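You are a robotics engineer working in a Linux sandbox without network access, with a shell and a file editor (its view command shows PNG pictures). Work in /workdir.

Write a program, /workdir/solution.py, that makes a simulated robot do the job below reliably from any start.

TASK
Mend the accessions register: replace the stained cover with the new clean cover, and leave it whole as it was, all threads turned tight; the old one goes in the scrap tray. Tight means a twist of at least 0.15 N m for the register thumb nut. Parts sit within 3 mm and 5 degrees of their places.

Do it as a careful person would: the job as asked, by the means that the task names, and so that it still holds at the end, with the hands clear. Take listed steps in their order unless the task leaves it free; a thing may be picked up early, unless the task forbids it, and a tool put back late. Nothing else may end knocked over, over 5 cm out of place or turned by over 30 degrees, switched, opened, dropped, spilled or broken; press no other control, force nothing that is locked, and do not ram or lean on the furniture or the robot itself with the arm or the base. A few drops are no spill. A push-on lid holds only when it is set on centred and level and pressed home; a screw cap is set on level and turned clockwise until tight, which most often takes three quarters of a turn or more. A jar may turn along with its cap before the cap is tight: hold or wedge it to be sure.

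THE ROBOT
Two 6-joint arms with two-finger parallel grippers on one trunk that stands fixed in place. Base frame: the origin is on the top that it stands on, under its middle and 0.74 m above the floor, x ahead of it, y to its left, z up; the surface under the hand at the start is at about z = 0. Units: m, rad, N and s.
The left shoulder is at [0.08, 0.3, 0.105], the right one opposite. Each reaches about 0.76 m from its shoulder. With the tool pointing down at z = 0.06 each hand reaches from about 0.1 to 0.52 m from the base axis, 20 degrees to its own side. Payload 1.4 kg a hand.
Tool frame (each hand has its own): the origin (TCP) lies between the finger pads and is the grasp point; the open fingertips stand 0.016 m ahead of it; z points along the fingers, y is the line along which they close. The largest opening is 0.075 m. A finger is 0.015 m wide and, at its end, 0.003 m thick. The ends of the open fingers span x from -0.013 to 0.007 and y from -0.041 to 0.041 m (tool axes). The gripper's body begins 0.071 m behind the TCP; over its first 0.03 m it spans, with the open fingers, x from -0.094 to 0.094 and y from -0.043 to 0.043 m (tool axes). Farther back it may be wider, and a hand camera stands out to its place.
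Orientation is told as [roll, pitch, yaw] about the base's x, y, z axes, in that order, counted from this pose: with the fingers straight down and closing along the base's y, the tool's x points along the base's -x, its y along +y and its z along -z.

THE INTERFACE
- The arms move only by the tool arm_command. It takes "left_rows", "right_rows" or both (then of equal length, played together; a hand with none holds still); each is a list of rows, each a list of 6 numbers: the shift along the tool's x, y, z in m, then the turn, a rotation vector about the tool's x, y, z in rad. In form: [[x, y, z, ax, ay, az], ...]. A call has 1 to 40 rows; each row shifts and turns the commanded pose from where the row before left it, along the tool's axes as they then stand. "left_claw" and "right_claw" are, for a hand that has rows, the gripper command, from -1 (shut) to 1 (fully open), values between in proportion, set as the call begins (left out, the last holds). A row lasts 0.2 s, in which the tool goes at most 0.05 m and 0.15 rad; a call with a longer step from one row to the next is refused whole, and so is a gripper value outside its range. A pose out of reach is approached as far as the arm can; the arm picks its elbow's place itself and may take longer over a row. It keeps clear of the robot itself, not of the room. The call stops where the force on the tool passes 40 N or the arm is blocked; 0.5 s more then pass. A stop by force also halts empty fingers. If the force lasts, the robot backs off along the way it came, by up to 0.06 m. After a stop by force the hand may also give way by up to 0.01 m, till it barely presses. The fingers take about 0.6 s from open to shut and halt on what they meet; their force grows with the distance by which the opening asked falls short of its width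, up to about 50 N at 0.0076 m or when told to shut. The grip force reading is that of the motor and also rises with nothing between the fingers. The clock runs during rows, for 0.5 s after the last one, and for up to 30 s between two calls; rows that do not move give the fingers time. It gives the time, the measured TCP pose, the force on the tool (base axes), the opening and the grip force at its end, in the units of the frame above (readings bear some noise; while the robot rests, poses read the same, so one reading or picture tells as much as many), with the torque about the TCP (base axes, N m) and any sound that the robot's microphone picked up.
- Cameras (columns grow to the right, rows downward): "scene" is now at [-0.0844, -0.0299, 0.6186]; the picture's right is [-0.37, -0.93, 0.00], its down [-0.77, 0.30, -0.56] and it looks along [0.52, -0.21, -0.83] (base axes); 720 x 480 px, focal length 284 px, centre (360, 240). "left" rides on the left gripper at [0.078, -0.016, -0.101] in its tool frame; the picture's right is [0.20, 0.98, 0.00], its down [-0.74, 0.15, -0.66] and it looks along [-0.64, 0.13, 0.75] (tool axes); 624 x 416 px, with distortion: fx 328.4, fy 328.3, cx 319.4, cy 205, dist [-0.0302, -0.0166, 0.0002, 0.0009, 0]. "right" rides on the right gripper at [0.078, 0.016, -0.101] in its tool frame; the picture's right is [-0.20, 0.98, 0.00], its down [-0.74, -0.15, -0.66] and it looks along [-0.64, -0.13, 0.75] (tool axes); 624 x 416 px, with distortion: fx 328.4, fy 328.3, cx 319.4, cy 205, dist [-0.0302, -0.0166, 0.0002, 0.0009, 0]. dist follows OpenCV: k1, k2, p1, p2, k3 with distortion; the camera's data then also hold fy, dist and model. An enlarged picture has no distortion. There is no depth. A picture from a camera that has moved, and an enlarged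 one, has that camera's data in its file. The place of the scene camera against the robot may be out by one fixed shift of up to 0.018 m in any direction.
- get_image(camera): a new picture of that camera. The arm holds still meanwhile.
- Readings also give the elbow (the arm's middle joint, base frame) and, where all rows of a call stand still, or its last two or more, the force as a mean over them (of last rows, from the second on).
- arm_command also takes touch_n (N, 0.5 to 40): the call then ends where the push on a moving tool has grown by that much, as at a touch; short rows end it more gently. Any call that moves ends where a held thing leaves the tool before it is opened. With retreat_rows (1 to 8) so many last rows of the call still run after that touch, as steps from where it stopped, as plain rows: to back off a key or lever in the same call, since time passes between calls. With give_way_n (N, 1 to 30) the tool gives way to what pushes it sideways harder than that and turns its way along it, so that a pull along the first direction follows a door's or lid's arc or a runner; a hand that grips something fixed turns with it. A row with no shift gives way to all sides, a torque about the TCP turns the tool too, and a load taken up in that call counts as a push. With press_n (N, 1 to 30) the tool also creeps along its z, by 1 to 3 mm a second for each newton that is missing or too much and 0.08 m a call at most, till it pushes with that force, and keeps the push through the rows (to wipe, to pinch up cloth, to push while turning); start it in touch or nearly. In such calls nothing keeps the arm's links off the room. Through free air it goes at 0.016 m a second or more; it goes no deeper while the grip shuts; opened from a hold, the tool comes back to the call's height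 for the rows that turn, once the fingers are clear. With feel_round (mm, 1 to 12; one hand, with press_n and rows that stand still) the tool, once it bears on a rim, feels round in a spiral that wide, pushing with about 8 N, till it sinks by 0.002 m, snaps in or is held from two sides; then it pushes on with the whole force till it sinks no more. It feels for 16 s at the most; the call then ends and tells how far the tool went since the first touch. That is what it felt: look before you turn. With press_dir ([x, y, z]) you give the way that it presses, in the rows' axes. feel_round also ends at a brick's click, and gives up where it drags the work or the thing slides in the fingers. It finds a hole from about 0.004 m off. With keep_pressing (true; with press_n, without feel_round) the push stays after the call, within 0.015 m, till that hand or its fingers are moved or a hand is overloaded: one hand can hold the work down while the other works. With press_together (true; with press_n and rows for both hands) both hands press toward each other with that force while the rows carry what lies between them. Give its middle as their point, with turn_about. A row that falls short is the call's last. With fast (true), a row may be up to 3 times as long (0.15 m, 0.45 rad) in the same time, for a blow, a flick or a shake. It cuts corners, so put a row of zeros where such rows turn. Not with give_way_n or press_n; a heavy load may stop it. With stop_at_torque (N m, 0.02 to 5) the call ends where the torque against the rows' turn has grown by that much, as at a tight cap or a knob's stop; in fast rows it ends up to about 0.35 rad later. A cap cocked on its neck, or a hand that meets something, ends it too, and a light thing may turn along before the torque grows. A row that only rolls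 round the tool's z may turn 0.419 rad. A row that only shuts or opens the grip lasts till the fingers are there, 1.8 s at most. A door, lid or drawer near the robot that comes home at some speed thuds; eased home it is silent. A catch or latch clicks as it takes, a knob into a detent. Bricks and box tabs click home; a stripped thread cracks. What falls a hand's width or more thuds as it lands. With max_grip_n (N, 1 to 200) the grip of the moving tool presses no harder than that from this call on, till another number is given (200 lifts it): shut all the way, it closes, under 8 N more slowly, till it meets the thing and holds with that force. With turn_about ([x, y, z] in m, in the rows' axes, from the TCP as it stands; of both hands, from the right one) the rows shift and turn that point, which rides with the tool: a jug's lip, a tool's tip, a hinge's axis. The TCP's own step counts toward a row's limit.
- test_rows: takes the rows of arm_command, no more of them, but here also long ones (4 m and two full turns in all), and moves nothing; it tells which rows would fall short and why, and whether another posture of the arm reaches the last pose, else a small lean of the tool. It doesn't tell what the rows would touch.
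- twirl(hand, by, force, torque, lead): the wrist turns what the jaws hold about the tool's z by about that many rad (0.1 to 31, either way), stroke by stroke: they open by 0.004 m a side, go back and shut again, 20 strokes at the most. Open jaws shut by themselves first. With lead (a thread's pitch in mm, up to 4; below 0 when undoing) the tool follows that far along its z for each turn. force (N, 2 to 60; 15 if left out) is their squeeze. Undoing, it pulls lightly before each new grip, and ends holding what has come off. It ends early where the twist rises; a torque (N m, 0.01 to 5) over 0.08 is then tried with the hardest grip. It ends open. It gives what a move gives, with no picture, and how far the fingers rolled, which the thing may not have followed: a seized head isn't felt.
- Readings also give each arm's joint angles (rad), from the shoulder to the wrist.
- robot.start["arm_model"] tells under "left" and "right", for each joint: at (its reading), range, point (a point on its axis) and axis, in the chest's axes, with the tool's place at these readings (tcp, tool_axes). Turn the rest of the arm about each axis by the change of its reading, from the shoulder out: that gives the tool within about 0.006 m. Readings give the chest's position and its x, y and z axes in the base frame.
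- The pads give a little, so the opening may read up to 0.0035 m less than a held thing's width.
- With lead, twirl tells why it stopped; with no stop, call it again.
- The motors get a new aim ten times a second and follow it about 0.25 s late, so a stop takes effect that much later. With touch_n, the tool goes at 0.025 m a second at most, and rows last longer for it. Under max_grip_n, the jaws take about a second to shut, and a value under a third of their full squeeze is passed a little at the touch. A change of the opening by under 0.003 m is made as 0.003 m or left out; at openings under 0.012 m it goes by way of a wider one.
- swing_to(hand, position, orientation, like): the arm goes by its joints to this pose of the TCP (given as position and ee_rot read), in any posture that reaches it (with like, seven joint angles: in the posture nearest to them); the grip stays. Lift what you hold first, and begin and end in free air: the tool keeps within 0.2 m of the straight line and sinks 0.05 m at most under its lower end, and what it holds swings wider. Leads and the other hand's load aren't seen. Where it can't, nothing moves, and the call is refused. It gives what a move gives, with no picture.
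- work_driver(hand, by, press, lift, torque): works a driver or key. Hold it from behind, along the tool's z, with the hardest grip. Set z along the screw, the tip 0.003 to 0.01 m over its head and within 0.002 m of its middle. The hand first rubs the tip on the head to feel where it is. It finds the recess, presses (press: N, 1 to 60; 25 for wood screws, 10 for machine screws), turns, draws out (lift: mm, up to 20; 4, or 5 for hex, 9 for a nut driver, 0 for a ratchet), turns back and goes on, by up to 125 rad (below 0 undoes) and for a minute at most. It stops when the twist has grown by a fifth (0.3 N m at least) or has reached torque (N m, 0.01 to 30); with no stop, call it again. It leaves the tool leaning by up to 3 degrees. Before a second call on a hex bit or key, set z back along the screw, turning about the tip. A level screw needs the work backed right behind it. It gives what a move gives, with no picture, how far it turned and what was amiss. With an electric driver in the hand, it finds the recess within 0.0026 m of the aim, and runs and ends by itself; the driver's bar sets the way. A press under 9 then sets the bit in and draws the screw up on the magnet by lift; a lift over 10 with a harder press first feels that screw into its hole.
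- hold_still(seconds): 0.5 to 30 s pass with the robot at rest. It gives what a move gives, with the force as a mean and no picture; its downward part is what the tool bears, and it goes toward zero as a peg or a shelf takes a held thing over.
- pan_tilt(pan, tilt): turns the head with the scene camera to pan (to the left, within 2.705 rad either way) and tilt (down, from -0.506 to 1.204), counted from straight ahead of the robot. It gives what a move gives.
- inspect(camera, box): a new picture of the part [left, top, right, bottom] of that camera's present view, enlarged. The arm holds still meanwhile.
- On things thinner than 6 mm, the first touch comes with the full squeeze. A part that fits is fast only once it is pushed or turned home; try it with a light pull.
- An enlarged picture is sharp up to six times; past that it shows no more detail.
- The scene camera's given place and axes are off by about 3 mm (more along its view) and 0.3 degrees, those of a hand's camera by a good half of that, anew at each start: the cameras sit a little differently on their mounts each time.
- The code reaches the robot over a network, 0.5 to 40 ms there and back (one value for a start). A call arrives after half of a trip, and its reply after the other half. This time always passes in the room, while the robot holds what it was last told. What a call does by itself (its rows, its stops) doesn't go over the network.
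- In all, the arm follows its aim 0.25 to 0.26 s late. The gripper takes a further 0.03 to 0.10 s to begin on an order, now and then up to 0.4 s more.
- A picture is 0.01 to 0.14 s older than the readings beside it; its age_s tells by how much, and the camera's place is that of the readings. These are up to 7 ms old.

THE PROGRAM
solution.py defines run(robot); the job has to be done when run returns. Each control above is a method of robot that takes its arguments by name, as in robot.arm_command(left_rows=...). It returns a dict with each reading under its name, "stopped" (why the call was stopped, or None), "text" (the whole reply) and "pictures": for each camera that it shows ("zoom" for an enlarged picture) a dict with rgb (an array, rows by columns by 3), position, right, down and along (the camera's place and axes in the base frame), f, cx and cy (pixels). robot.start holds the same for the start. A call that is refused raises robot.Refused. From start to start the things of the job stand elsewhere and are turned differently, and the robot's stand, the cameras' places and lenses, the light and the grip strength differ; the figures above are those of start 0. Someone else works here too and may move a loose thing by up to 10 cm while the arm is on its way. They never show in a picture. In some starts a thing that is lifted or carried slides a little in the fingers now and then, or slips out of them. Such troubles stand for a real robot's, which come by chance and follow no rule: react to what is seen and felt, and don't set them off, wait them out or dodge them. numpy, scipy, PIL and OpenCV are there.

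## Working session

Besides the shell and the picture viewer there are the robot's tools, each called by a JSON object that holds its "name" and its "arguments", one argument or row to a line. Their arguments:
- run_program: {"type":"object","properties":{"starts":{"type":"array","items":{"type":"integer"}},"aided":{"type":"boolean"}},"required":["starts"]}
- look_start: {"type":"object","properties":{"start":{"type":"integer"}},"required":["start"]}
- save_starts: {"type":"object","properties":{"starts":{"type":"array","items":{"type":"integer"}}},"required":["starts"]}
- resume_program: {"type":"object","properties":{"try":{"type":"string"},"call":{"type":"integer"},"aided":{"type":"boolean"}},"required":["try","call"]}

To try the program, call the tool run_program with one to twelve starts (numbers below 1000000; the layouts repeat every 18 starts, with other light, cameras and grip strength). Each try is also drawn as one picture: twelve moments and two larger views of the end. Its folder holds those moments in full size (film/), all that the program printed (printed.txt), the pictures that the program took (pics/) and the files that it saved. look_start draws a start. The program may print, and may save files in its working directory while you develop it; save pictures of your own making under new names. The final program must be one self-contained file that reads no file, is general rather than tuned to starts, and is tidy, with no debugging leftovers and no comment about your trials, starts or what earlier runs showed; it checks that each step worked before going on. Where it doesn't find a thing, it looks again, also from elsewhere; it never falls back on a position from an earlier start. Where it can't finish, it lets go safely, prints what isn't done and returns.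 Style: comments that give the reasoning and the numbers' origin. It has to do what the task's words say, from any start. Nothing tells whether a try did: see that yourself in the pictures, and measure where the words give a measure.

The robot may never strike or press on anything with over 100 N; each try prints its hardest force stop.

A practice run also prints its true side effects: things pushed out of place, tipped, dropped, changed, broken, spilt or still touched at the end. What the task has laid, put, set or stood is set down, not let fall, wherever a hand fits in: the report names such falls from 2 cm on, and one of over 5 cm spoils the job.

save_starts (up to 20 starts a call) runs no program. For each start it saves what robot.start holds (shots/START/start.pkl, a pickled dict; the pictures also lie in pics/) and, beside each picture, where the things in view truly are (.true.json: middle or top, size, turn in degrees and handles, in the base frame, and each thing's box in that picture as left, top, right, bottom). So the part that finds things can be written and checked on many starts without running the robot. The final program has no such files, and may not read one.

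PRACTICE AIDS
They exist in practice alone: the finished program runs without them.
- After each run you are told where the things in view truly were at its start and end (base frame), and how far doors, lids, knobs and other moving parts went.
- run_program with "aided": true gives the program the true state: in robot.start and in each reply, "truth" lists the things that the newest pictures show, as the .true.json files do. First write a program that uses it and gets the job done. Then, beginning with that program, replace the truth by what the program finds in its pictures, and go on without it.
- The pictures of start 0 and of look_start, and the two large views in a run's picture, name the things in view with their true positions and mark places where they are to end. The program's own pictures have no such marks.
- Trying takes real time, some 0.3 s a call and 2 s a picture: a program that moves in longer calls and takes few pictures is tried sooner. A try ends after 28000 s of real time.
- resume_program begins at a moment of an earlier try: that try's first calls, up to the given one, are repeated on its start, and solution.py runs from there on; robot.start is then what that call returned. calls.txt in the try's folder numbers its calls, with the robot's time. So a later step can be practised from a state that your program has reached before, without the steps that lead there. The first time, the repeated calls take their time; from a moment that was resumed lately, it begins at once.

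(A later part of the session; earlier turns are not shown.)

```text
truly, at the start (base frame, m): accessions register middle [0.234, 0.094, 0.023], turned -87.0 degrees; clean cover middle [0.346, 0.4, 0.007], turned 23.0 degrees; register thumb nut middle [0.188, 0.183, 0.042], turned -87.0 degrees; register thumb nut middle [0.272, 0.187, 0.042], turned -87.0 degrees; stained cover middle [0.234, 0.094, 0.029], turned -87.0 degrees; scrap tray top [0.29, -0.23, 0.004], turned -90.0 degrees; scrap tray middle [0.29, -0.23, 0.012], turned -90.0 degrees; register leaflet middle [0.53, 0.015, 0.133], turned -95.0 degrees
truly, at the end (base frame, m): accessions register middle [0.234, 0.094, 0.023], turned -87.0 degrees; clean cover middle [0.346, 0.4, 0.007], turned 23.0 degrees; register thumb nut middle [0.188, 0.183, 0.042], turned -87.0 degrees; register thumb nut middle [0.272, 0.187, 0.042], turned -87.0 degrees; stained cover middle [0.234, 0.094, 0.029], turned -87.0 degrees; scrap tray top [0.29, -0.23, 0.004], turned -90.0 degrees; scrap tray middle [0.29, -0.23, 0.012], turned -90.0 degrees; register leaflet middle [0.53, 0.015, 0.133], turned -95.0 degrees
8  -1.218  1.089 -0.798] seat [-0.136 -0.004  0.099] shift [-7.035 -5.076 -0.177] thing [1.221 0.881 0.392] 0.6
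  swing left 17.8 miss [-6.358 24.886 -2.535  3.446  0.987 -7.82 ] d [-0.426  0.054  0.092 -0.096 -0.02   3.193] None
look left reg True 185 0.92 twist [ 3.684 -1.194  0.66 ] [0.07  0.47  0.191] off [ 0.424 -0.119 -0.214 -1.339  1.225 -0.366] seat [-0.912 -0.612  0.058] shift [-6.886 -5.004 -0.132] thing [-0.046 -0.017  0.427] 0.0
  swing left 21.0 miss [  3.032   5.543 -13.848   3.797   1.258   4.364] d [ 0.206  0.162 -0.161 -0.018 -0.004 -1.597] None
look left reg True 241 0.9 twist [-1.123  1.195 -0.085] [ 0.183 -0.171 -0.1  ] off [ 0.403  0.284 -0.441 -1.663  1.394 -0.523] seat [-0.293 -0.546 -0.07 ] shift [-9.022 -3.859  0.047] thing [ 0.358 -0.285 -0.11 ] 0.0
  swing left 24.3 miss [  2.658 -29.564   9.515   2.548   3.391   7.365] d [ 0.184 -0.203  0.187  0.02  -0.005 -1.617] None
look left reg True 252 0.83 twist [ 0.589  0.56  -0.237] [-0.033 -0.018  0.173] off [ 0.391  0.249 -0.391 -1.655  1.408 -0.528] seat [-0.377 -0.588 -0.055] shift [-8.946 -3.955  0.009] thing [ 0.025  0.006 -0.064] 0.0
  swing left 27.5 miss [  5.035  21.626 -14.072   5.432   6.147   2.185] d [-0.67   0.186 -0.34   0.17  -0.003  1.637] None
  swing left 30.2 miss [ -1.443 -21.283   8.584  -3.574   1.461   4.508] d [-0.341 -0.067  0.257 -0.202 -0.006 -1.314] None
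look left clean True 282 0.98 twist [ 0.994 -3.87  -2.037] [ 0.452  0.994 -1.236] off [ 0.532  0.114 -0.339 -1.623  1.211 -0.781] seat [-0.404 -0.728 -0.048] shift [-8.125 -4.472  0.017] thing [0.557 0.94  1.168] 0.3
  swing left 33.2 miss [ 5.006 -1.921 -3.918 -0.146  7.707 -2.307] d [-1.158  0.002 -0.265  0.284  0.005  1.313] None
  swing right 37.2 miss [ -6.858  19.434  12.737 -17.436 -14.278  18.773] d [ 2.365  0.008 -0.002 -0.01  -0.011  0.005] None
  swing right 39.3 miss [-5.767 -7.495 31.485 -5.127 19.136 -7.135] d [ 0.007  0.665 -0.715  0.036  0.014 -0.019] None
look right reg True 227 0.88 twist [10.279  5.715 -0.564] [-1.753  0.708  1.509] off [-0.061  0.232  0.204  1.559  1.14  -0.347] seat [-0.063 -0.053 -0.066] shift [4.905 2.    0.118] thing [-0.852 -0.347 -0.326] 0.4
  swing right 42.0 miss [-2.095  1.614  2.897 -3.402  0.192  4.145] d [ 0.11  -0.106  0.252 -0.2   -0.039 -0.884] None
look right reg True 225 0.88 twist [-1.449  4.657  1.303] [-0.481 -0.361 -0.047] off [0.107 0.193 0.47  1.635 1.161 0.505] seat [ 0.405  1.343 -0.116] shift [6.965 1.268 0.133] thing [-0.377  0.188 -0.814] 0.0

start 9: the program ran to its end; ended at 41 s after 23 calls; force stops 0; side effects: none; picture: runs/012_start9/film.png
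truly, at the start (base frame, m): accessions register middle [0.341, 0.112, 0.023], turned -93.0 degrees; clean cover middle [0.246, 0.377, 0.007], turned 71.0 degrees; register thumb nut middle [0.303, 0.204, 0.042], turned -93.0 degrees; register thumb nut middle [0.387, 0.201, 0.042], turned -93.0 degrees; stained cover middle [0.341, 0.112, 0.029], turned -93.0 degrees; scrap tray top [0.34, -0.23, 0.004], turned -90.0 degrees; scrap tray middle [0.34, -0.23, 0.012], turned -90.0 degrees; register leaflet middle [0.579, 0.176, 0.133], turned -94.0 degrees
truly, at the end (base frame, m): accessions register middle [0.341, 0.112, 0.023], turned -93.0 degrees; clean cover middle [0.246, 0.377, 0.007], turned 71.0 degrees; register thumb nut middle [0.303, 0.204, 0.042], turned -93.0 degrees; register thumb nut middle [0.387, 0.201, 0.042], turned -93.0 degrees; stained cover middle [0.341, 0.112, 0.029], turned -93.0 degrees; register leaflet middle [0.579, 0.176, 0.133], turned -94.0 degrees; scrap tray middle [0.34, -0.23, 0.012], turned -90.0 degrees
.796  2.763 -0.988] seat [-0.044  0.066 -0.295] shift [ 1.425 -4.753  0.526] thing [-0.247  0.825  0.663] 1.1
  swing left 17.6 miss [-8.709  4.321  0.879 -0.336 -8.667 -8.403] d [-0.303  0.006  0.128 -0.15  -0.054  3.318] None
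look left reg True 175 0.89 twist [ 1.327 -2.629 -1.277] [-0.039  0.072 -0.826] off [ 0.278  0.204 -0.336  2.228  2.578 -1.129] seat [-2.237  0.041 -0.517] shift [ 4.001 -3.601  0.893] thing [-0.467 -0.242  0.298] 0.0
  swing left 20.9 miss [ 3.121 -2.489 -1.385  4.505  2.094  1.928] d [ 0.158  0.175 -0.219  0.032  0.012 -1.636] None
look left reg True 178 0.76 twist [-0.602 -2.054 -1.605] [ 0.161 -0.281  0.101] off [ 0.244 -0.01  -0.19   2.301  2.686 -1.111] seat [-2.69   0.147 -0.392] shift [ 5.172 -4.339  0.674] thing [-0.327  0.224 -0.072] 0.0
  swing left 24.1 miss [ -1.264 -10.051   1.428  -4.134  -2.206   1.919] d [ 0.143 -0.194  0.241 -0.046 -0.005 -1.663] None
look left reg True 225 0.75 twist [ 0.867  1.83  -0.126] [-0.05   0.018  0.325] off [ 0.257 -0.076 -0.046  2.291  2.689 -1.033] seat [-2.647  0.075 -0.359] shift [ 5.632 -4.271  0.604] thing [-0.109 -0.109 -0.022] 0.0
  swing left 27.2 miss [ -8.401 -11.612  -3.064   0.64    3.599 -13.409] d [-0.391 -0.126 -0.058  0.192  0.002  1.659] None
  swing left 28.9 miss [13.034 -4.409  3.461  0.389  1.704 17.238] d [-0.158 -0.232  0.41  -0.163 -0.003 -0.315] None
look left clean True 253 0.98 twist [ 2.315 -2.679 -4.412] [ 0.069  0.381 -0.052] off [ 0.354 -0.488  0.307  2.335  2.573 -1.261] seat [-2.885 -0.011 -0.105] shift [ 9.205 -4.964  0.15 ] thing [-1.876  0.69  -0.043] 0.4
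  swing left 31.9 miss [10.071 20.042 -2.661 -0.274  8.904  7.788] d [-1.317  0.187 -0.431  0.246  0.003  0.316] None
  swing right 35.6 miss [-29.571  37.534 -31.912 -10.724 -18.973   5.482] d [ 2.2    0.011 -0.012 -0.006 -0.01   0.029] None
  swing right 38.0 miss [  1.    -24.203  45.835 -28.153  24.698 -19.678] d [ 0.03   0.833 -0.999  0.011  0.019 -0.005] None
look right reg True 178 0.71 twist [13.845 13.51  -0.857] [-4.035  1.981  2.439] off [-0.058  0.463  0.459  3.546  2.302 -0.333] seat [-0.207 -0.019 -0.156] shift [7.736 8.411 0.336] thing [-1.343 -1.46  -0.07 ] 0.4
  swing right 40.7 miss [ -2.771 -11.945  33.92  -29.741  -0.845 -17.817] d [ 0.083  0.023  0.073 -0.008 -0.065 -0.891] None
look right reg False 116 0.44 twist [ 2.711  0.454 -2.105] [-0.19  -0.111 -0.114] off [-0.058  0.463  0.459  3.546  2.302 -0.333] seat [-0.207 -0.019 -0.156] shift [7.736 8.411 0.336] thing [0. 0. 0.] 0.0

start 13: the program ran to its end; ended at 41 s after 23 calls; force stops 0; side effects: none; picture: runs/012_start13/film.png
truly, at the start (base frame, m): accessions register middle [0.374, 0.127, 0.023], turned -144.0 degrees; clean cover middle [0.52, 0.396, 0.007], turned -168.0 degrees; register thumb nut middle [0.423, 0.215, 0.042], turned -144.0 degrees; register thumb nut middle [0.472, 0.147, 0.042], turned -144.0 degrees; stained cover middle [0.374, 0.127, 0.029], turned -144.0 degrees; scrap tray top [0.184, -0.085, 0.004], turned -135.0 degrees; scrap tray middle [0.184, -0.085, 0.012], turned -135.0 degrees; register leaflet middle [0.632, -0.024, 0.133], turned -135.0 degrees
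truly, at the end (base frame, m): accessions register middle [0.374, 0.127, 0.023], turned -144.0 degrees; clean cover middle [0.52, 0.396, 0.007], turned -168.0 degrees; register thumb nut middle [0.423, 0.215, 0.042], turned -144.0 degrees; register thumb nut middle [0.472, 0.147, 0.042], turned -144.0 degrees; stained cover middle [0.374, 0.127, 0.029], turned -144.0 degrees; scrap tray top [0.184, -0.085, 0.004], turned -135.0 degrees; scrap tray middle [0.184, -0.085, 0.012], turned -135.0 degrees; register leaflet middle [0.632, -0.024, 0.133], turned -135.0 degrees
31  0.392] seat [-0.064 -0.073  0.003] shift [-6.127 -0.931 -0.013] thing [ 1.064  0.162 -0.28 ] 1.1
  swing left 16.4 miss [-9.774 -0.009 -0.278 -1.468 -2.14  -8.187] d [-0.219  0.039  0.108 -0.089 -0.04   3.358] None
look left reg True 192 0.86 twist [ 2.046 -0.136 -0.696] [ 0.147  0.564 -0.286] off [ 0.156 -0.209 -0.268 -1.036  0.791  0.702] seat [-0.895 -0.681 -0.033] shift [-6.042 -0.364  0.01 ] thing [-0.033 -0.111  0.57 ] 0.0
  swing left 19.6 miss [  4.638  -3.703 -11.54   10.836   0.949   8.191] d [ 0.12   0.234 -0.364  0.136 -0.002 -1.682] None
look left reg True 203 0.9 twist [-0.682 -1.374 -1.586] [ 0.141 -0.128  0.225] off [ 0.111 -0.278 -0.169 -1.114  0.772  0.476] seat [-1.203 -0.646 -0.019] shift [-5.408 -0.596 -0.063] thing [-0.21   0.056 -0.294] 0.1
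  swing left 23.0 miss [ 2.074 -6.886  8.911 -8.154  0.066  2.099] d [ 0.11  -0.235  0.383 -0.142 -0.    -1.696] None
look left reg True 228 0.79 twist [ 0.854  1.296 -0.316] [-0.041 -0.004  0.252] off [ 0.116 -0.346  0.001 -1.185  0.781  0.631] seat [-1.241 -0.714  0.015] shift [-5.219 -0.418 -0.112] thing [-0.006 -0.077  0.067] 0.0
  swing left 26.2 miss [-3.624 -8.949 -2.874  5.502 -1.102 -8.437] d [-0.39  -0.466  0.371  0.097 -0.     1.69 ] None
  swing left 29.6 miss [ -2.343  37.518 -80.396  38.961  11.778   8.715] d [-0.193  1.097 -1.393  0.045  0.024 -1.473] None
look left clean True 218 1.0 twist [ 0.953 -3.443 -1.712] [ 0.219  0.247 -0.068] off [ 0.35  -0.569  0.224 -1.128  0.768  1.157] seat [-1.254 -0.327  0.164] shift [-4.181 -0.1   -0.322] thing [0.11  0.936 0.524] 0.3
  swing left 32.8 miss [ -0.435 -12.046   6.419 -22.103  -0.929  -6.44 ] d [-1.184 -1.189  1.458 -0.007 -0.033  1.464] None
  swing right 35.7 miss [ 20.904 -12.617  29.524 -19.412 -14.096 -35.119] d [ 1.374 -0.098  0.011  0.071 -0.003 -0.003] None
  swing right 38.5 miss [ 19.921   9.091  -2.646  -8.615   8.234 -16.679] d [-0.021  0.957 -1.192  0.017  0.014  0.035] None
look right reg True 263 0.88 twist [5.586 6.305 4.767] [-0.446  3.162 -0.986] off [-0.168  0.155  0.139  0.442  1.303  1.423] seat [0.063 0.054 0.047] shift [-4.617 -1.021 -0.107] thing [0.802 0.177 1.258] 0.7
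  swing right 41.3 miss [ 29.168  30.937 -35.972  23.523  -7.796  -1.972] d [ 0.054  0.024  0.07   0.016 -0.023 -0.937] None
look right reg True 132 0.56 twist [ 3.115 -0.768 -0.206] [ 0.03   0.219 -0.04 ] off [-0.226  0.126  0.095  0.466  1.304  0.94 ] seat [ 1.375 -1.108 -0.071] shift [-4.767  0.416 -0.35 ] thing [-0.035 -0.296  0.531] 0.0

start 17: the program ran to its end; ended at 40 s after 23 calls; force stops 0; side effects: none; picture: runs/012_start17/film.png
truly, at the start (base frame, m): accessions register middle [0.36, 0.19, 0.023], turned 172.0 degrees; clean cover middle [0.531, 0.451, 0.007], turned -113.0 degrees; register thumb nut middle [0.456, 0.219, 0.042], turned 172.0 degrees; register thumb nut middle [0.445, 0.136, 0.042], turned 172.0 degrees; stained cover middle [0.36, 0.19, 0.029], turned 172.0 degrees; scrap tray top [0.184, -0.085, 0.004], turned -135.0 degrees; scrap tray middle [0.184, -0.085, 0.012], turned -135.0 degrees; register leaflet middle [0.706, 0.079, 0.133], turned -129.0 degrees
truly, at the end (base frame, m): accessions register middle [0.36, 0.19, 0.023], turned 172.0 degrees; clean cover middle [0.531, 0.451, 0.007], turned -113.0 degrees; register thumb nut middle [0.456, 0.219, 0.042], turned 172.0 degrees; stained cover middle [0.36, 0.19, 0.029], turned 172.0 degrees; scrap tray top [0.184, -0.085, 0.004], turned -135.0 degrees; scrap tray middle [0.184, -0.085, 0.012], turned -135.0 degrees; register leaflet middle [0.706, 0.079, 0.133], turned -129.0 degrees
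-2.101  1.433] seat [ 0.024 -0.03  -0.064] shift [-0.9    2.263  0.113] thing [ 0.156 -0.393 -1.038] 0.4
  swing left 16.2 miss [-7.211  0.273  7.911 -1.469  3.083 -9.411] d [-0.222  0.021  0.101 -0.107  0.018  3.367] None
look left reg True 191 0.91 twist [ 3.659 -2.967 -2.75 ] [ 0.187  0.485 -0.365] off [-0.256  0.09  -0.22   0.419 -1.925  1.677] seat [-2.491 -0.531 -0.191] shift [0.199 3.903 0.295] thing [-0.218 -0.331  0.583] 0.0
  swing left 19.4 miss [ 0.91  -5.505 -6.771  3.98  -2.371 -1.849] d [ 0.124  0.217 -0.336  0.113 -0.007 -1.673] None
look left reg True 186 0.94 twist [-2.067 -1.87  -2.595] [ 0.204 -0.181  0.224] off [-0.378 -0.036 -0.059  0.339 -1.945  1.377] seat [-2.871 -0.285 -0.111] shift [1.055 3.482 0.05 ] thing [-0.374  0.038 -0.292] 0.0
  swing left 22.6 miss [ 4.11  -9.157 12.154 -4.758  2.065  7.454] d [ 0.121 -0.218  0.342 -0.113  0.002 -1.679] None
look left reg True 207 0.87 twist [ 1.638 -0.094 -0.619] [0.041 0.135 0.245] off [-0.369 -0.042  0.025  0.345 -1.981  1.387] seat [-3.086 -0.343 -0.149] shift [1.139 3.558 0.15 ] thing [ 0.107  0.005 -0.057] 0.0
  swing left 25.8 miss [ -7.142 -12.051   3.91    0.941   2.224 -11.131] d [-0.493 -0.411  0.293  0.113 -0.001  1.666] None
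  swing left 28.8 miss [ -0.518  17.29  -37.095  17.717   1.81    4.591] d [-0.292  1.123 -1.46  -0.013  0.02  -0.735] None
look left clean True 195 0.98 twist [4.398 0.818 0.384] [-0.275 -0.622  1.059] off [-0.249  0.027  0.038  0.39  -2.032  2.45 ] seat [-3.049  0.46  -0.186] shift [0.403 3.87  0.103] thing [ 1.279  1.452 -0.256] 0.3
  swing left 32.0 miss [ 12.009  -1.227 -24.909  36.76    8.814  12.483] d [-0.96  -1.2    1.477  0.078 -0.022  0.724] None
  swing right 34.7 miss [-15.984   1.205  33.563 -39.591  -4.21  -43.196] d [ 1.211 -0.406  0.354  0.001 -0.007 -0.162] None
  swing right 37.2 miss [   3.032   35.729 -102.891   40.943   16.157  -11.266] d [ 0.016  1.054 -1.345 -0.223  0.004  0.043] None
look right reg True 197 0.83 twist [-0.317  1.317  1.231] [0.711 2.642 0.21 ] off [ 0.02   0.251  0.073 -0.636  1.653  0.64 ] seat [0.117 0.098 0.119] shift [-6.537  0.321 -0.292] thing [ 1.135 -0.056  1.101] 0.3
  swing right 39.9 miss [  0.041 -10.955  22.894 -21.845  10.692  -1.276] d [ 0.058  0.092 -0.038  0.118 -0.018 -0.944] None
look right reg True 112 0.62 twist [ 0.643  0.365 -0.556] [-0.095  0.144 -0.158] off [-0.045  0.253  0.08  -0.604  1.501  0.29 ] seat [ 0.455 -0.216  0.087] shift [-6.91   0.75  -0.372] thing [ 0.044 -0.097  0.487] 0.1

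start 22: the program ran to its end; ended at 41 s after 23 calls; force stops 0; side effects: none; picture: runs/012_start22/film.png
truly, at the start (base frame, m): accessions register middle [0.262, 0.052, 0.023], turned -84.0 degrees; clean cover middle [0.272, 0.339, 0.007], turned -108.0 degrees; register thumb nut middle [0.21, 0.138, 0.042], turned -84.0 degrees; register thumb nut middle [0.294, 0.147, 0.042], turned -84.0 degrees; stained cover middle [0.262, 0.052, 0.029], turned -84.0 degrees; scrap tray top [0.34, -0.28, 0.004], turned -90.0 degrees; scrap tray middle [0.34, -0.28, 0.012], turned -90.0 degrees; register leaflet middle [0.571, 0.113, 0.133], turned -89.0 degrees
truly, at the end (base frame, m): accessions register middle [0.262, 0.052, 0.023], turned -84.0 degrees; clean cover middle [0.272, 0.339, 0.007], turned -108.0 degrees; register thumb nut middle [0.21, 0.138, 0.042], turned -84.0 degrees; register thumb nut middle [0.294, 0.147, 0.042], turned -84.0 degrees; stained cover middle [0.262, 0.052, 0.029], turned -84.0 degrees; scrap tray top [0.34, -0.28, 0.004], turned -90.0 degrees; scrap tray middle [0.34, -0.28, 0.012], turned -90.0 degrees; register leaflet middle [0.571, 0.113, 0.133], turned -89.0 degrees
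.316  0.248 -0.164] seat [-0.096 -0.044  0.088] shift [-6.602 -1.007 -0.159] thing [1.146 0.175 0.044] 0.4
  swing left 18.0 miss [-4.886 -0.717 -0.662  5.513 -4.124 -7.237] d [-0.345  0.025  0.081 -0.091 -0.026  3.24 ] None
look left reg True 194 0.9 twist [4.178 0.352 1.88 ] [0.102 0.447 0.152] off [ 0.339 -0.239 -0.201 -1.378  0.439  0.406] seat [-0.308 -1.168  0.086] shift [-6.41  -2.014 -0.155] thing [-0.053  0.188  0.518] 0.0
  swing left 21.3 miss [ 2.933 -4.098 -7.302  5.275 -1.557  8.91 ] d [ 0.163  0.186 -0.198  0.014  0.001 -1.641] None
look left reg True 222 0.74 twist [-1.259  0.457 -0.74 ] [ 0.159 -0.135 -0.066] off [ 0.296  0.033 -0.387 -1.575  0.564  0.071] seat [-0.029 -1.071  0.036] shift [-7.625 -1.148 -0.072] thing [ 0.147 -0.176 -0.269] 0.0
  swing left 24.5 miss [ -1.249 -21.847   7.467  -5.525   0.24    0.673] d [ 0.155 -0.19   0.215 -0.019 -0.001 -1.648] None
look left reg True 228 0.77 twist [ 1.424  1.346 -0.504] [-0.049  0.171  0.24 ] off [ 0.273 -0.003 -0.276 -1.552  0.565  0.118] seat [-0.067 -1.156  0.015] shift [-7.426 -1.378 -0.079] thing [-0.035 -0.047  0.05 ] 0.0
  swing left 27.7 miss [ -1.288 -14.42   -4.409   1.082   2.079  -6.97 ] d [-0.728 -0.003 -0.177  0.195 -0.     1.661] None
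  swing left 29.6 miss [ 0.797  0.809 12.684 -6.811  0.971 14.439] d [-0.493  0.155  0.058 -0.194 -0.002 -0.628] None
look left clean True 280 1.0 twist [ 0.906 -1.483  0.698] [ 0.499  0.278 -0.188] off [ 0.19  -0.212 -0.191 -1.525  0.398 -0.111] seat [-0.09  -1.276  0.06 ] shift [-7.307 -1.889 -0.159] thing [0.629 0.033 0.173] 0.2
  swing left 32.1 miss [  1.124 -12.522  -3.94   -1.647   7.737  -5.218] d [-0.978 -0.203 -0.079  0.284  0.004  0.625] None
  swing right 36.1 miss [  0.206   6.844  -3.111  -0.598 -17.977  -7.429] d [ 2.235  0.01  -0.004 -0.002 -0.009  0.004] None
  swing right 38.0 miss [  7.971   2.755  -4.065 -10.59   19.063   5.338] d [-0.     0.588 -0.561 -0.03   0.018  0.007] None
look right reg True 219 0.86 twist [-5.219 -0.496  1.279] [ 1.041 -1.495  2.203] off [ 0.394 -0.146 -0.106 -0.66   0.535 -1.32 ] seat [0.038 0.063 0.013] shift [-4.686  0.436 -0.026] thing [ 0.814 -0.076 -0.928] 0.5
  swing right 40.7 miss [ -1.269 -13.951  17.656   0.132  -3.984  -8.356] d [ 0.072 -0.073  0.231 -0.131 -0.028 -0.895] None
look right reg True 224 0.85 twist [3.446 2.866 1.438] [-0.114  0.136 -0.243] off [ 0.43  -0.205 -0.01  -0.62   0.529 -0.669] seat [2.163 0.518 0.096] shift [-2.258  1.109 -0.28 ] thing [-0.508 -0.084 -0.486] 0.0

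start 23: the program ran to its end; ended at 42 s after 23 calls; force stops 0; side effects: none; picture: runs/012_start23/film.png
truly, at the start (base frame, m): accessions register middle [0.258, -0.068, 0.023], turned -82.0 degrees; clean cover middle [0.234, 0.172, 0.007], turned 0.0 degrees; register thumb nut middle [0.203, 0.016, 0.042], turned -82.0 degrees; register thumb nut middle [0.286, 0.028, 0.042], turned -82.0 degrees; stained cover middle [0.258, -0.068, 0.029], turned -82.0 degrees; scrap tray top [0.34, -0.38, 0.004], turned -90.0 degrees; scrap tray middle [0.34, -0.38, 0.012], turned -90.0 degrees; register leaflet middle [0.515, -0.011, 0.133], turned -91.0 degrees
truly, at the end (base frame, m): accessions register middle [0.258, -0.068, 0.023], turned -82.0 degrees; clean cover middle [0.234, 0.172, 0.007], turned 0.0 degrees; register thumb nut middle [0.203, 0.016, 0.042], turned -82.0 degrees; register thumb nut middle [0.286, 0.028, 0.042], turned -82.0 degrees; stained cover middle [0.258, -0.068, 0.029], turned -82.0 degrees; scrap tray top [0.34, -0.38, 0.004], turned -90.0 degrees; register leaflet middle [0.515, -0.011, 0.133], turned -91.0 degrees; scrap tray middle [0.34, -0.38, 0.012], turned -90.0 degrees
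 0.177  2.902 -1.645  1.3  ] seat [ 0.176 -0.013 -0.243] shift [10.116  4.203  0.439] thing [-1.756 -0.73  -0.722] 0.4
  swing left 18.3 miss [-8.263 -8.408 20.353 -3.891 13.571 -5.865] d [-0.201  0.016  0.093 -0.157  0.009  3.378] None
look left reg True 203 0.91 twist [3.496 3.205 3.629] [ 0.228  0.366 -0.161] off [-0.338 -0.016  0.149  3.039 -1.402  2.395] seat [ 0.893 -1.675 -0.196] shift [9.546 1.38  0.329] thing [0.094 0.528 1.043] 0.0
  swing left 21.7 miss [  7.386 -11.188  -2.608   6.63   -7.522  -1.865] d [ 0.115  0.214 -0.308  0.088 -0.018 -1.699] None
look left reg True 240 0.8 twist [-2.297  0.575 -0.427] [ 0.185 -0.183  0.052] off [-0.388  0.336 -0.206  2.909 -1.322  2.15 ] seat [ 1.426 -1.424 -0.327] shift [8.601 3.124 0.456] thing [ 0.099 -0.407 -0.22 ] 0.0
  swing left 24.9 miss [  0.936 -12.088  15.845 -11.148   8.178  -0.042] d [ 0.122 -0.191  0.286 -0.086  0.005 -1.67 ] None
look left reg True 164 0.72 twist [ 1.877  1.017 -1.288] [0.069 0.246 0.322] off [-0.375  0.359 -0.143  2.957 -1.398  2.198] seat [ 1.326 -1.447 -0.352] shift [8.912 3.15  0.475] thing [ 0.001 -0.051 -0.014] 0.0
  swing left 28.2 miss [ -7.538 -14.006   3.541   5.031  -3.969  -2.825] d [-0.184 -0.337  0.189  0.148 -0.006  1.652] None
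  swing left 29.9 miss [ 4.113 -0.358 -1.556 -9.246  7.274  4.07 ] d [ 0.101 -0.229  0.404 -0.166  0.004 -0.49 ] None
look left clean True 291 1.0 twist [0.01  0.422 0.355] [ 0.567 -0.573  0.737] off [-0.429  0.045  0.086  2.875 -1.531  2.491] seat [ 1.293 -1.175 -0.191] shift [8.967 3.476 0.186] thing [ 0.109 -1.314 -0.562] 0.2
  swing left 34.3 miss [ 2.62   6.985 -5.392  8.428  0.584  6.951] d [-2.381  0.183 -0.422  0.259 -0.003  0.484] None
  swing right 37.8 miss [ -7.722  17.016  -6.459 -10.841 -20.998  13.284] d [ 1.967  0.006 -0.004 -0.006 -0.016  0.004] None
  swing right 39.4 miss [ 0.469 12.249 -8.723 -6.561 25.996 -1.53 ] d [ 0.008  0.211 -0.075 -0.137  0.021 -0.013] None
look right reg True 200 0.88 twist [ 6.263 13.123  9.805] [-3.092 -3.534  4.58 ] off [ 0.402  0.27   0.222  2.631 -0.256 -3.033] seat [-0.058 -0.088 -0.177] shift [ 6.167 -1.93   0.32 ] thing [-1.071  0.335 -2.232] 0.4
  swing right 41.9 miss [ -3.443 -16.451   8.77   -2.935  -2.255  -7.056] d [ 0.141 -0.086  0.201 -0.167 -0.022 -0.796] None
look right reg True 243 0.88 twist [ 3.235  2.025 -1.817] [-0.562 -0.093  0.031] off [ 0.248 -0.038  0.566  2.895 -0.062 -3.78 ] seat [ 1.873 -1.175  0.236] shift [ 8.636  2.545 -0.457] thing [-0.522 -0.785  0.53 ] 0.0

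start 29: the program ran to its end; ended at 40 s after 23 calls; force stops 0; side effects: none; picture: runs/012_start29/film.png
truly, at the start (base frame, m): accessions register middle [0.302, 0.085, 0.023], turned -86.0 degrees; clean cover middle [0.256, 0.389, 0.007], turned -99.0 degrees; register thumb nut middle [0.253, 0.173, 0.042], turned -86.0 degrees; register thumb nut middle [0.336, 0.179, 0.042], turned -86.0 degrees; stained cover middle [0.302, 0.085, 0.029], turned -86.0 degrees; scrap tray top [0.34, -0.18, 0.004], turned -90.0 degrees; scrap tray middle [0.34, -0.18, 0.012], turned -90.0 degrees; register leaflet middle [0.59, 0.088, 0.133], turned -91.0 degrees
truly, at the end (base frame, m): accessions register middle [0.302, 0.085, 0.023], turned -86.0 degrees; clean cover middle [0.256, 0.389, 0.007], turned -99.0 degrees; register thumb nut middle [0.253, 0.173, 0.042], turned -86.0 degrees; register thumb nut middle [0.336, 0.179, 0.042], turned -86.0 degrees; stained cover middle [0.302, 0.085, 0.029], turned -86.0 degrees; scrap tray top [0.34, -0.18, 0.004], turned -90.0 degrees; scrap tray middle [0.34, -0.18, 0.012], turned -90.0 degrees; register leaflet middle [0.59, 0.088, 0.133], turned -91.0 degrees
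seat [-0.069 -0.008 -0.064] shift [-3.555 -2.776  0.112] thing [ 0.617  0.482 -0.319] 0.4
  swing left 17.7 miss [-5.238  6.94   1.796 -1.285 -4.327 -2.825] d [-0.319  0.025  0.091 -0.103 -0.045  3.281] None
look left reg True 176 0.92 twist [-1.733  0.485  1.335] [ 0.031  0.362 -0.084] off [ 0.031 -0.398 -0.193 -0.873  1.748  0.013] seat [ 0.44   0.413 -0.063] shift [-4.336 -3.324  0.12 ] thing [ 0.148  0.1   -0.156] 0.0
  swing left 20.9 miss [ 0.348 -3.499 -7.068  9.887  3.143 -2.165] d [ 0.158  0.185 -0.217  0.028  0.003 -1.636] None
look left reg True 188 0.73 twist [-0.039 -0.432 -0.545] [ 0.195 -0.118  0.192] off [ 0.032 -0.236 -0.305 -1.055  1.765  0.065] seat [ 0.467  0.402 -0.143] shift [-5.244 -2.73   0.272] thing [ 0.174 -0.078 -0.059] 0.0
  swing left 24.0 miss [  1.624 -20.738   6.368  -7.841   0.203  -2.22 ] d [ 0.152 -0.189  0.224 -0.032 -0.003 -1.65 ] None
look left reg True 231 0.74 twist [0.943 1.504 0.174] [-0.033  0.115  0.175] off [ 0.002 -0.291 -0.172 -1.056  1.75   0.145] seat [ 0.569  0.298 -0.202] shift [-4.902 -2.899  0.314] thing [-0.12  -0.126  0.119] 0.0
  swing left 27.2 miss [ -0.717 -13.737  -5.987   8.722   2.826   6.936] d [-0.75  -0.045 -0.136  0.199 -0.     1.667] None
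  swing left 29.3 miss [  1.122  16.16    7.395 -10.79    2.096   1.404] d [-0.508  0.155  0.06  -0.203 -0.003 -0.71 ] None
look left clean True 271 0.98 twist [ 3.075 -2.756 -1.692] [ 0.097 -0.493  0.986] off [ 0.004 -0.356 -0.122 -0.973  1.595  0.338] seat [ 0.583  0.477 -0.194] shift [-3.245 -3.631  0.301] thing [-1.359  0.795 -0.866] 0.2
  swing left 31.6 miss [ -4.131 -17.349  -9.155   8.187   2.99   -6.121] d [-0.756 -0.224 -0.076  0.287  0.003  0.698] None
  swing right 35.5 miss [-33.193  27.618 -21.775  -5.978 -23.      5.911] d [ 2.208  0.015 -0.009 -0.004 -0.005  0.021] None
  swing right 37.7 miss [  5.874 -14.506  15.331  -5.819  -0.846 -12.995] d [ 0.033  0.739 -0.823  0.025  0.023 -0.006] None
look right reg True 213 0.86 twist [20.505  9.779 -0.375] [-3.511  0.589  3.238] off [-0.116  0.36   0.353  3.169  1.904 -1.14 ] seat [-0.167 -0.123 -0.186] shift [12.261  3.145  0.349] thing [-2.129 -0.546 -0.963] 0.4
  swing right 40.3 miss [ 0.432 -4.064 21.081 -1.796 -1.561 -8.889] d [ 0.104 -0.079  0.25  -0.174 -0.033 -0.859] None
look right reg True 215 0.82 twist [-1.46   1.692 -1.728] [-0.307 -0.293 -0.08 ] off [-0.14   0.434  0.448  3.209  1.892 -1.304] seat [-0.449 -0.438 -0.132] shift [11.734  3.495  0.23 ] thing [ 0.097 -0.075  0.065] 0.0

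start 30: the program ran to its end; ended at 41 s after 23 calls; force stops 0; side effects: none; picture: runs/012_start30/film.png
truly, at the start (base frame, m): accessions register middle [0.288, 0.004, 0.023], turned -56.0 degrees; clean cover middle [0.252, 0.327, 0.007], turned 45.0 degrees; register thumb nut middle [0.202, 0.056, 0.042], turned -56.0 degrees; register thumb nut middle [0.272, 0.103, 0.042], turned -56.0 degrees; stained cover middle [0.288, 0.004, 0.029], turned -56.0 degrees; scrap tray top [0.34, -0.28, 0.004], turned -90.0 degrees; scrap tray middle [0.34, -0.28, 0.012], turned -90.0 degrees; register leaflet middle [0.587, 0.169, 0.133], turned -87.0 degrees
truly, at the end (base frame, m): accessions register middle [0.288, 0.004, 0.023], turned -56.0 degrees; clean cover middle [0.252, 0.327, 0.007], turned 45.0 degrees; register thumb nut middle [0.202, 0.056, 0.042], turned -56.0 degrees; register thumb nut middle [0.272, 0.103, 0.042], turned -56.0 degrees; stained cover middle [0.288, 0.004, 0.029], turned -56.0 degrees; scrap tray top [0.34, -0.28, 0.004], turned -90.0 degrees; scrap tray middle [0.34, -0.28, 0.012], turned -90.0 degrees; register leaflet middle [0.587, 0.169, 0.133], turned -87.0 degrees
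0.438  1.884] seat [ 0.004 -0.007 -0.086] shift [0.016 0.538 0.152] thing [-0.003 -0.093 -1.373] 0.9
  swing left 18.2 miss [-4.078  6.801  6.33   3.4    3.771 -7.794] d [-0.281  0.019  0.086 -0.128  0.001  3.287] None
look left reg True 194 0.9 twist [ 7.487 -3.371 -1.771] [-0.136  0.27   0.145] off [-0.257  0.379 -0.211  1.117 -0.507  2.705] seat [-2.639 -1.255 -0.189] shift [2.305 1.467 0.301] thing [-0.457 -0.175  0.785] 0.1
  swing left 21.4 miss [-1.997 -5.886  1.928  0.815 -2.696 -5.571] d [ 0.15   0.179 -0.237  0.047 -0.003 -1.658] None
look left reg True 228 0.79 twist [-0.997 -0.862 -0.91 ] [ 0.295 -0.213  0.097] off [-0.287  0.572 -0.372  0.934 -0.386  2.612] seat [-2.619 -1.146 -0.257] shift [1.396 2.24  0.407] thing [ 0.111 -0.127 -0.148] 0.0
  swing left 24.6 miss [  4.469 -16.449   8.201  -9.015   1.785   2.853] d [ 0.144 -0.186  0.235 -0.043  0.    -1.654] None
look left reg True 186 0.79 twist [ 2.538  0.903 -0.774] [-0.066  0.225  0.259] off [-0.252  0.577 -0.243  0.896 -0.364  2.709] seat [-2.824 -1.292 -0.398] shift [1.45  2.308 0.599] thing [ 0.119 -0.178  0.037] 0.0
  swing left 27.8 miss [  2.113  -8.352 -10.843  11.309   4.786   1.895] d [-0.516 -0.154 -0.025  0.189 -0.002  1.648] None
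  swing left 29.5 miss [ -3.434  -7.518   6.999 -11.047   2.199  -1.193] d [-0.224 -0.312  0.469 -0.148 -0.005 -0.469] None
look left clean True 244 0.93 twist [ 1.074 -2.359 -1.522] [ 0.734 -0.439  0.514] off [-0.307  0.274 -0.088  0.806 -0.496  2.921] seat [-2.895 -1.126 -0.264] shift [1.621 1.396 0.36 ] thing [ 0.157  0.247 -0.398] 0.2
  swing left 32.8 miss [ 10.802  11.804 -12.054  12.299  18.596  11.304] d [-1.614  0.267 -0.479  0.238  0.001  0.464] None
  swing right 36.5 miss [  2.709   0.539   2.963  10.918 -15.623 -26.493] d [ 2.04   0.025 -0.027  0.001 -0.012 -0.004] None
  swing right 38.5 miss [-27.004  -0.646 -14.707  -5.605  23.038   1.797] d [-0.003  0.638 -0.634 -0.018  0.016  0.026] None
look right reg True 162 0.76 twist [-7.317  0.118 -2.258] [ 2.331 -1.127  1.893] off [ 0.468 -0.078 -0.1   -1.975  0.89  -1.041] seat [0.106 0.118 0.193] shift [-9.661  1.207 -0.352] thing [ 1.677 -0.21  -0.698] 0.4
  swing right 41.1 miss [-15.462  -7.098   4.926   3.157  -6.039   1.263] d [ 0.094 -0.061  0.23  -0.11  -0.039 -0.908] None
look right reg True 222 0.9 twist [2.662 1.844 0.737] [-0.259  0.856 -0.071] off [ 0.475 -0.216 -0.063 -2.118  1.419 -0.655] seat [1.607 0.039 0.292] shift [-10.456   1.99   -0.629] thing [ 0.078 -0.116  0.063] 0.0

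start 33: the program ran to its end; ended at 40 s after 23 calls; force stops 0; side effects: none; picture: runs/012_start33/film.png
truly, at the start (base frame, m): accessions register middle [0.322, 0.052, 0.023], turned -87.0 degrees; clean cover middle [0.436, 0.372, 0.007], turned -88.0 degrees; register thumb nut middle [0.275, 0.141, 0.042], turned -87.0 degrees; register thumb nut middle [0.359, 0.145, 0.042], turned -87.0 degrees; stained cover middle [0.322, 0.052, 0.029], turned -87.0 degrees; scrap tray top [0.34, -0.28, 0.004], turned -90.0 degrees; scrap tray middle [0.34, -0.28, 0.012], turned -90.0 degrees; register leaflet middle [0.584, 0.018, 0.133], turned -82.0 degrees
truly, at the end (base frame, m): accessions register middle [0.322, 0.052, 0.023], turned -87.0 degrees; clean cover middle [0.436, 0.372, 0.007], turned -88.0 degrees; register thumb nut middle [0.275, 0.141, 0.042], turned -87.0 degrees; register thumb nut middle [0.359, 0.145, 0.042], turned -87.0 degrees; stained cover middle [0.322, 0.052, 0.029], turned -87.0 degrees; register leaflet middle [0.584, 0.018, 0.133], turned -82.0 degrees; scrap tray middle [0.34, -0.28, 0.012], turned -90.0 degrees
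 [-0.105 -0.07   0.029] shift [-7.986 -0.952 -0.056] thing [1.386 0.165 1.104] 0.4
  swing left 17.6 miss [-10.169   1.367   3.674  -0.176  -0.675  -9.794] d [-0.3    0.049  0.086 -0.078 -0.018  3.34 ] None
look left reg True 177 0.9 twist [-3.215  0.126  2.509] [-0.117  0.441 -0.128] off [ 0.396 -0.668 -0.229 -2.022 -0.172 -2.369] seat [0.606 0.857 0.023] shift [-8.752 -1.544 -0.019] thing [ 0.158  0.105 -0.449] 0.0
  swing left 20.8 miss [ 5.42  -5.037 -2.923  2.213 -1.501 -0.529] d [ 0.145  0.199 -0.256  0.057  0.001 -1.641] None
look left reg True 211 0.8 twist [-0.874 -0.156 -1.486] [ 0.242 -0.32   0.074] off [ 0.403 -0.427 -0.406 -2.242  0.02  -2.475] seat [ 0.619  0.82  -0.069] shift [-10.003  -1.005   0.154] thing [ 0.18  -0.059 -0.218] 0.0
  swing left 24.0 miss [  2.604 -13.84    5.832  -4.491  -0.075  -0.107] d [ 0.128 -0.197  0.257 -0.054 -0.003 -1.669] None
look left reg True 256 0.83 twist [0.995 1.237 0.197] [-0.008 -0.006  0.211] off [ 0.356 -0.471 -0.274 -2.299  0.01  -2.376] seat [ 0.628  0.713 -0.135] shift [-9.972 -1.131  0.248] thing [ 0.01  -0.114  0.094] 0.0
  swing left 27.1 miss [ -4.358 -11.966   0.266   5.991   7.691   1.416] d [-0.608 -0.2    0.032  0.178  0.     1.686] None
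  swing left 29.2 miss [ -5.434  11.259 -13.843  18.16    1.976  -0.716] d [-0.459  0.773 -0.831  0.044 -0.007 -0.294] None
look left clean True 267 0.95 twist [-0.311  1.53   2.312] [ 0.146  0.579 -0.156] off [ 0.194 -0.475 -0.293 -2.301 -0.175 -2.655] seat [ 0.706  0.561 -0.128] shift [-11.419  -1.439   0.237] thing [ 1.533 -0.14   0.375] 0.2
  swing left 31.8 miss [  7.894 -25.845  24.364 -12.052   5.295   7.064] d [-0.964 -0.858  0.844  0.001  0.004  0.299] None
  swing right 35.5 miss [ -2.056  18.867  -6.234 -12.358 -13.997 -19.704] d [ 2.114  0.014 -0.01  -0.006 -0.009 -0.002] None
  swing right 37.6 miss [ -3.301 -15.486  11.973  -1.542  13.822  -3.944] d [ 0.002  0.71  -0.774  0.024  0.014  0.02 ] None
look right reg True 203 0.84 twist [ 1.059 -2.096  1.897] [ 0.021  1.206 -1.551] off [-0.194 -0.238 -0.123  0.314 -0.145  1.009] seat [-0.001 -0.004 -0.126] shift [-0.067 -0.311  0.223] thing [0.012 0.054 0.744] 0.4
  swing right 40.3 miss [ -4.562 -10.581  21.422 -18.635   0.104   9.054] d [ 0.097 -0.039  0.211 -0.126 -0.011 -0.924] None
look right reg True 222 0.81 twist [0.636 4.502 1.907] [-0.407 -0.031 -0.322] off [-0.1   -0.275  0.076  0.42  -0.088  1.958] seat [ 0.91   1.229 -0.132] shift [ 2.028 -1.315  0.245] thing [-0.388  0.237 -0.741] 0.0
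```

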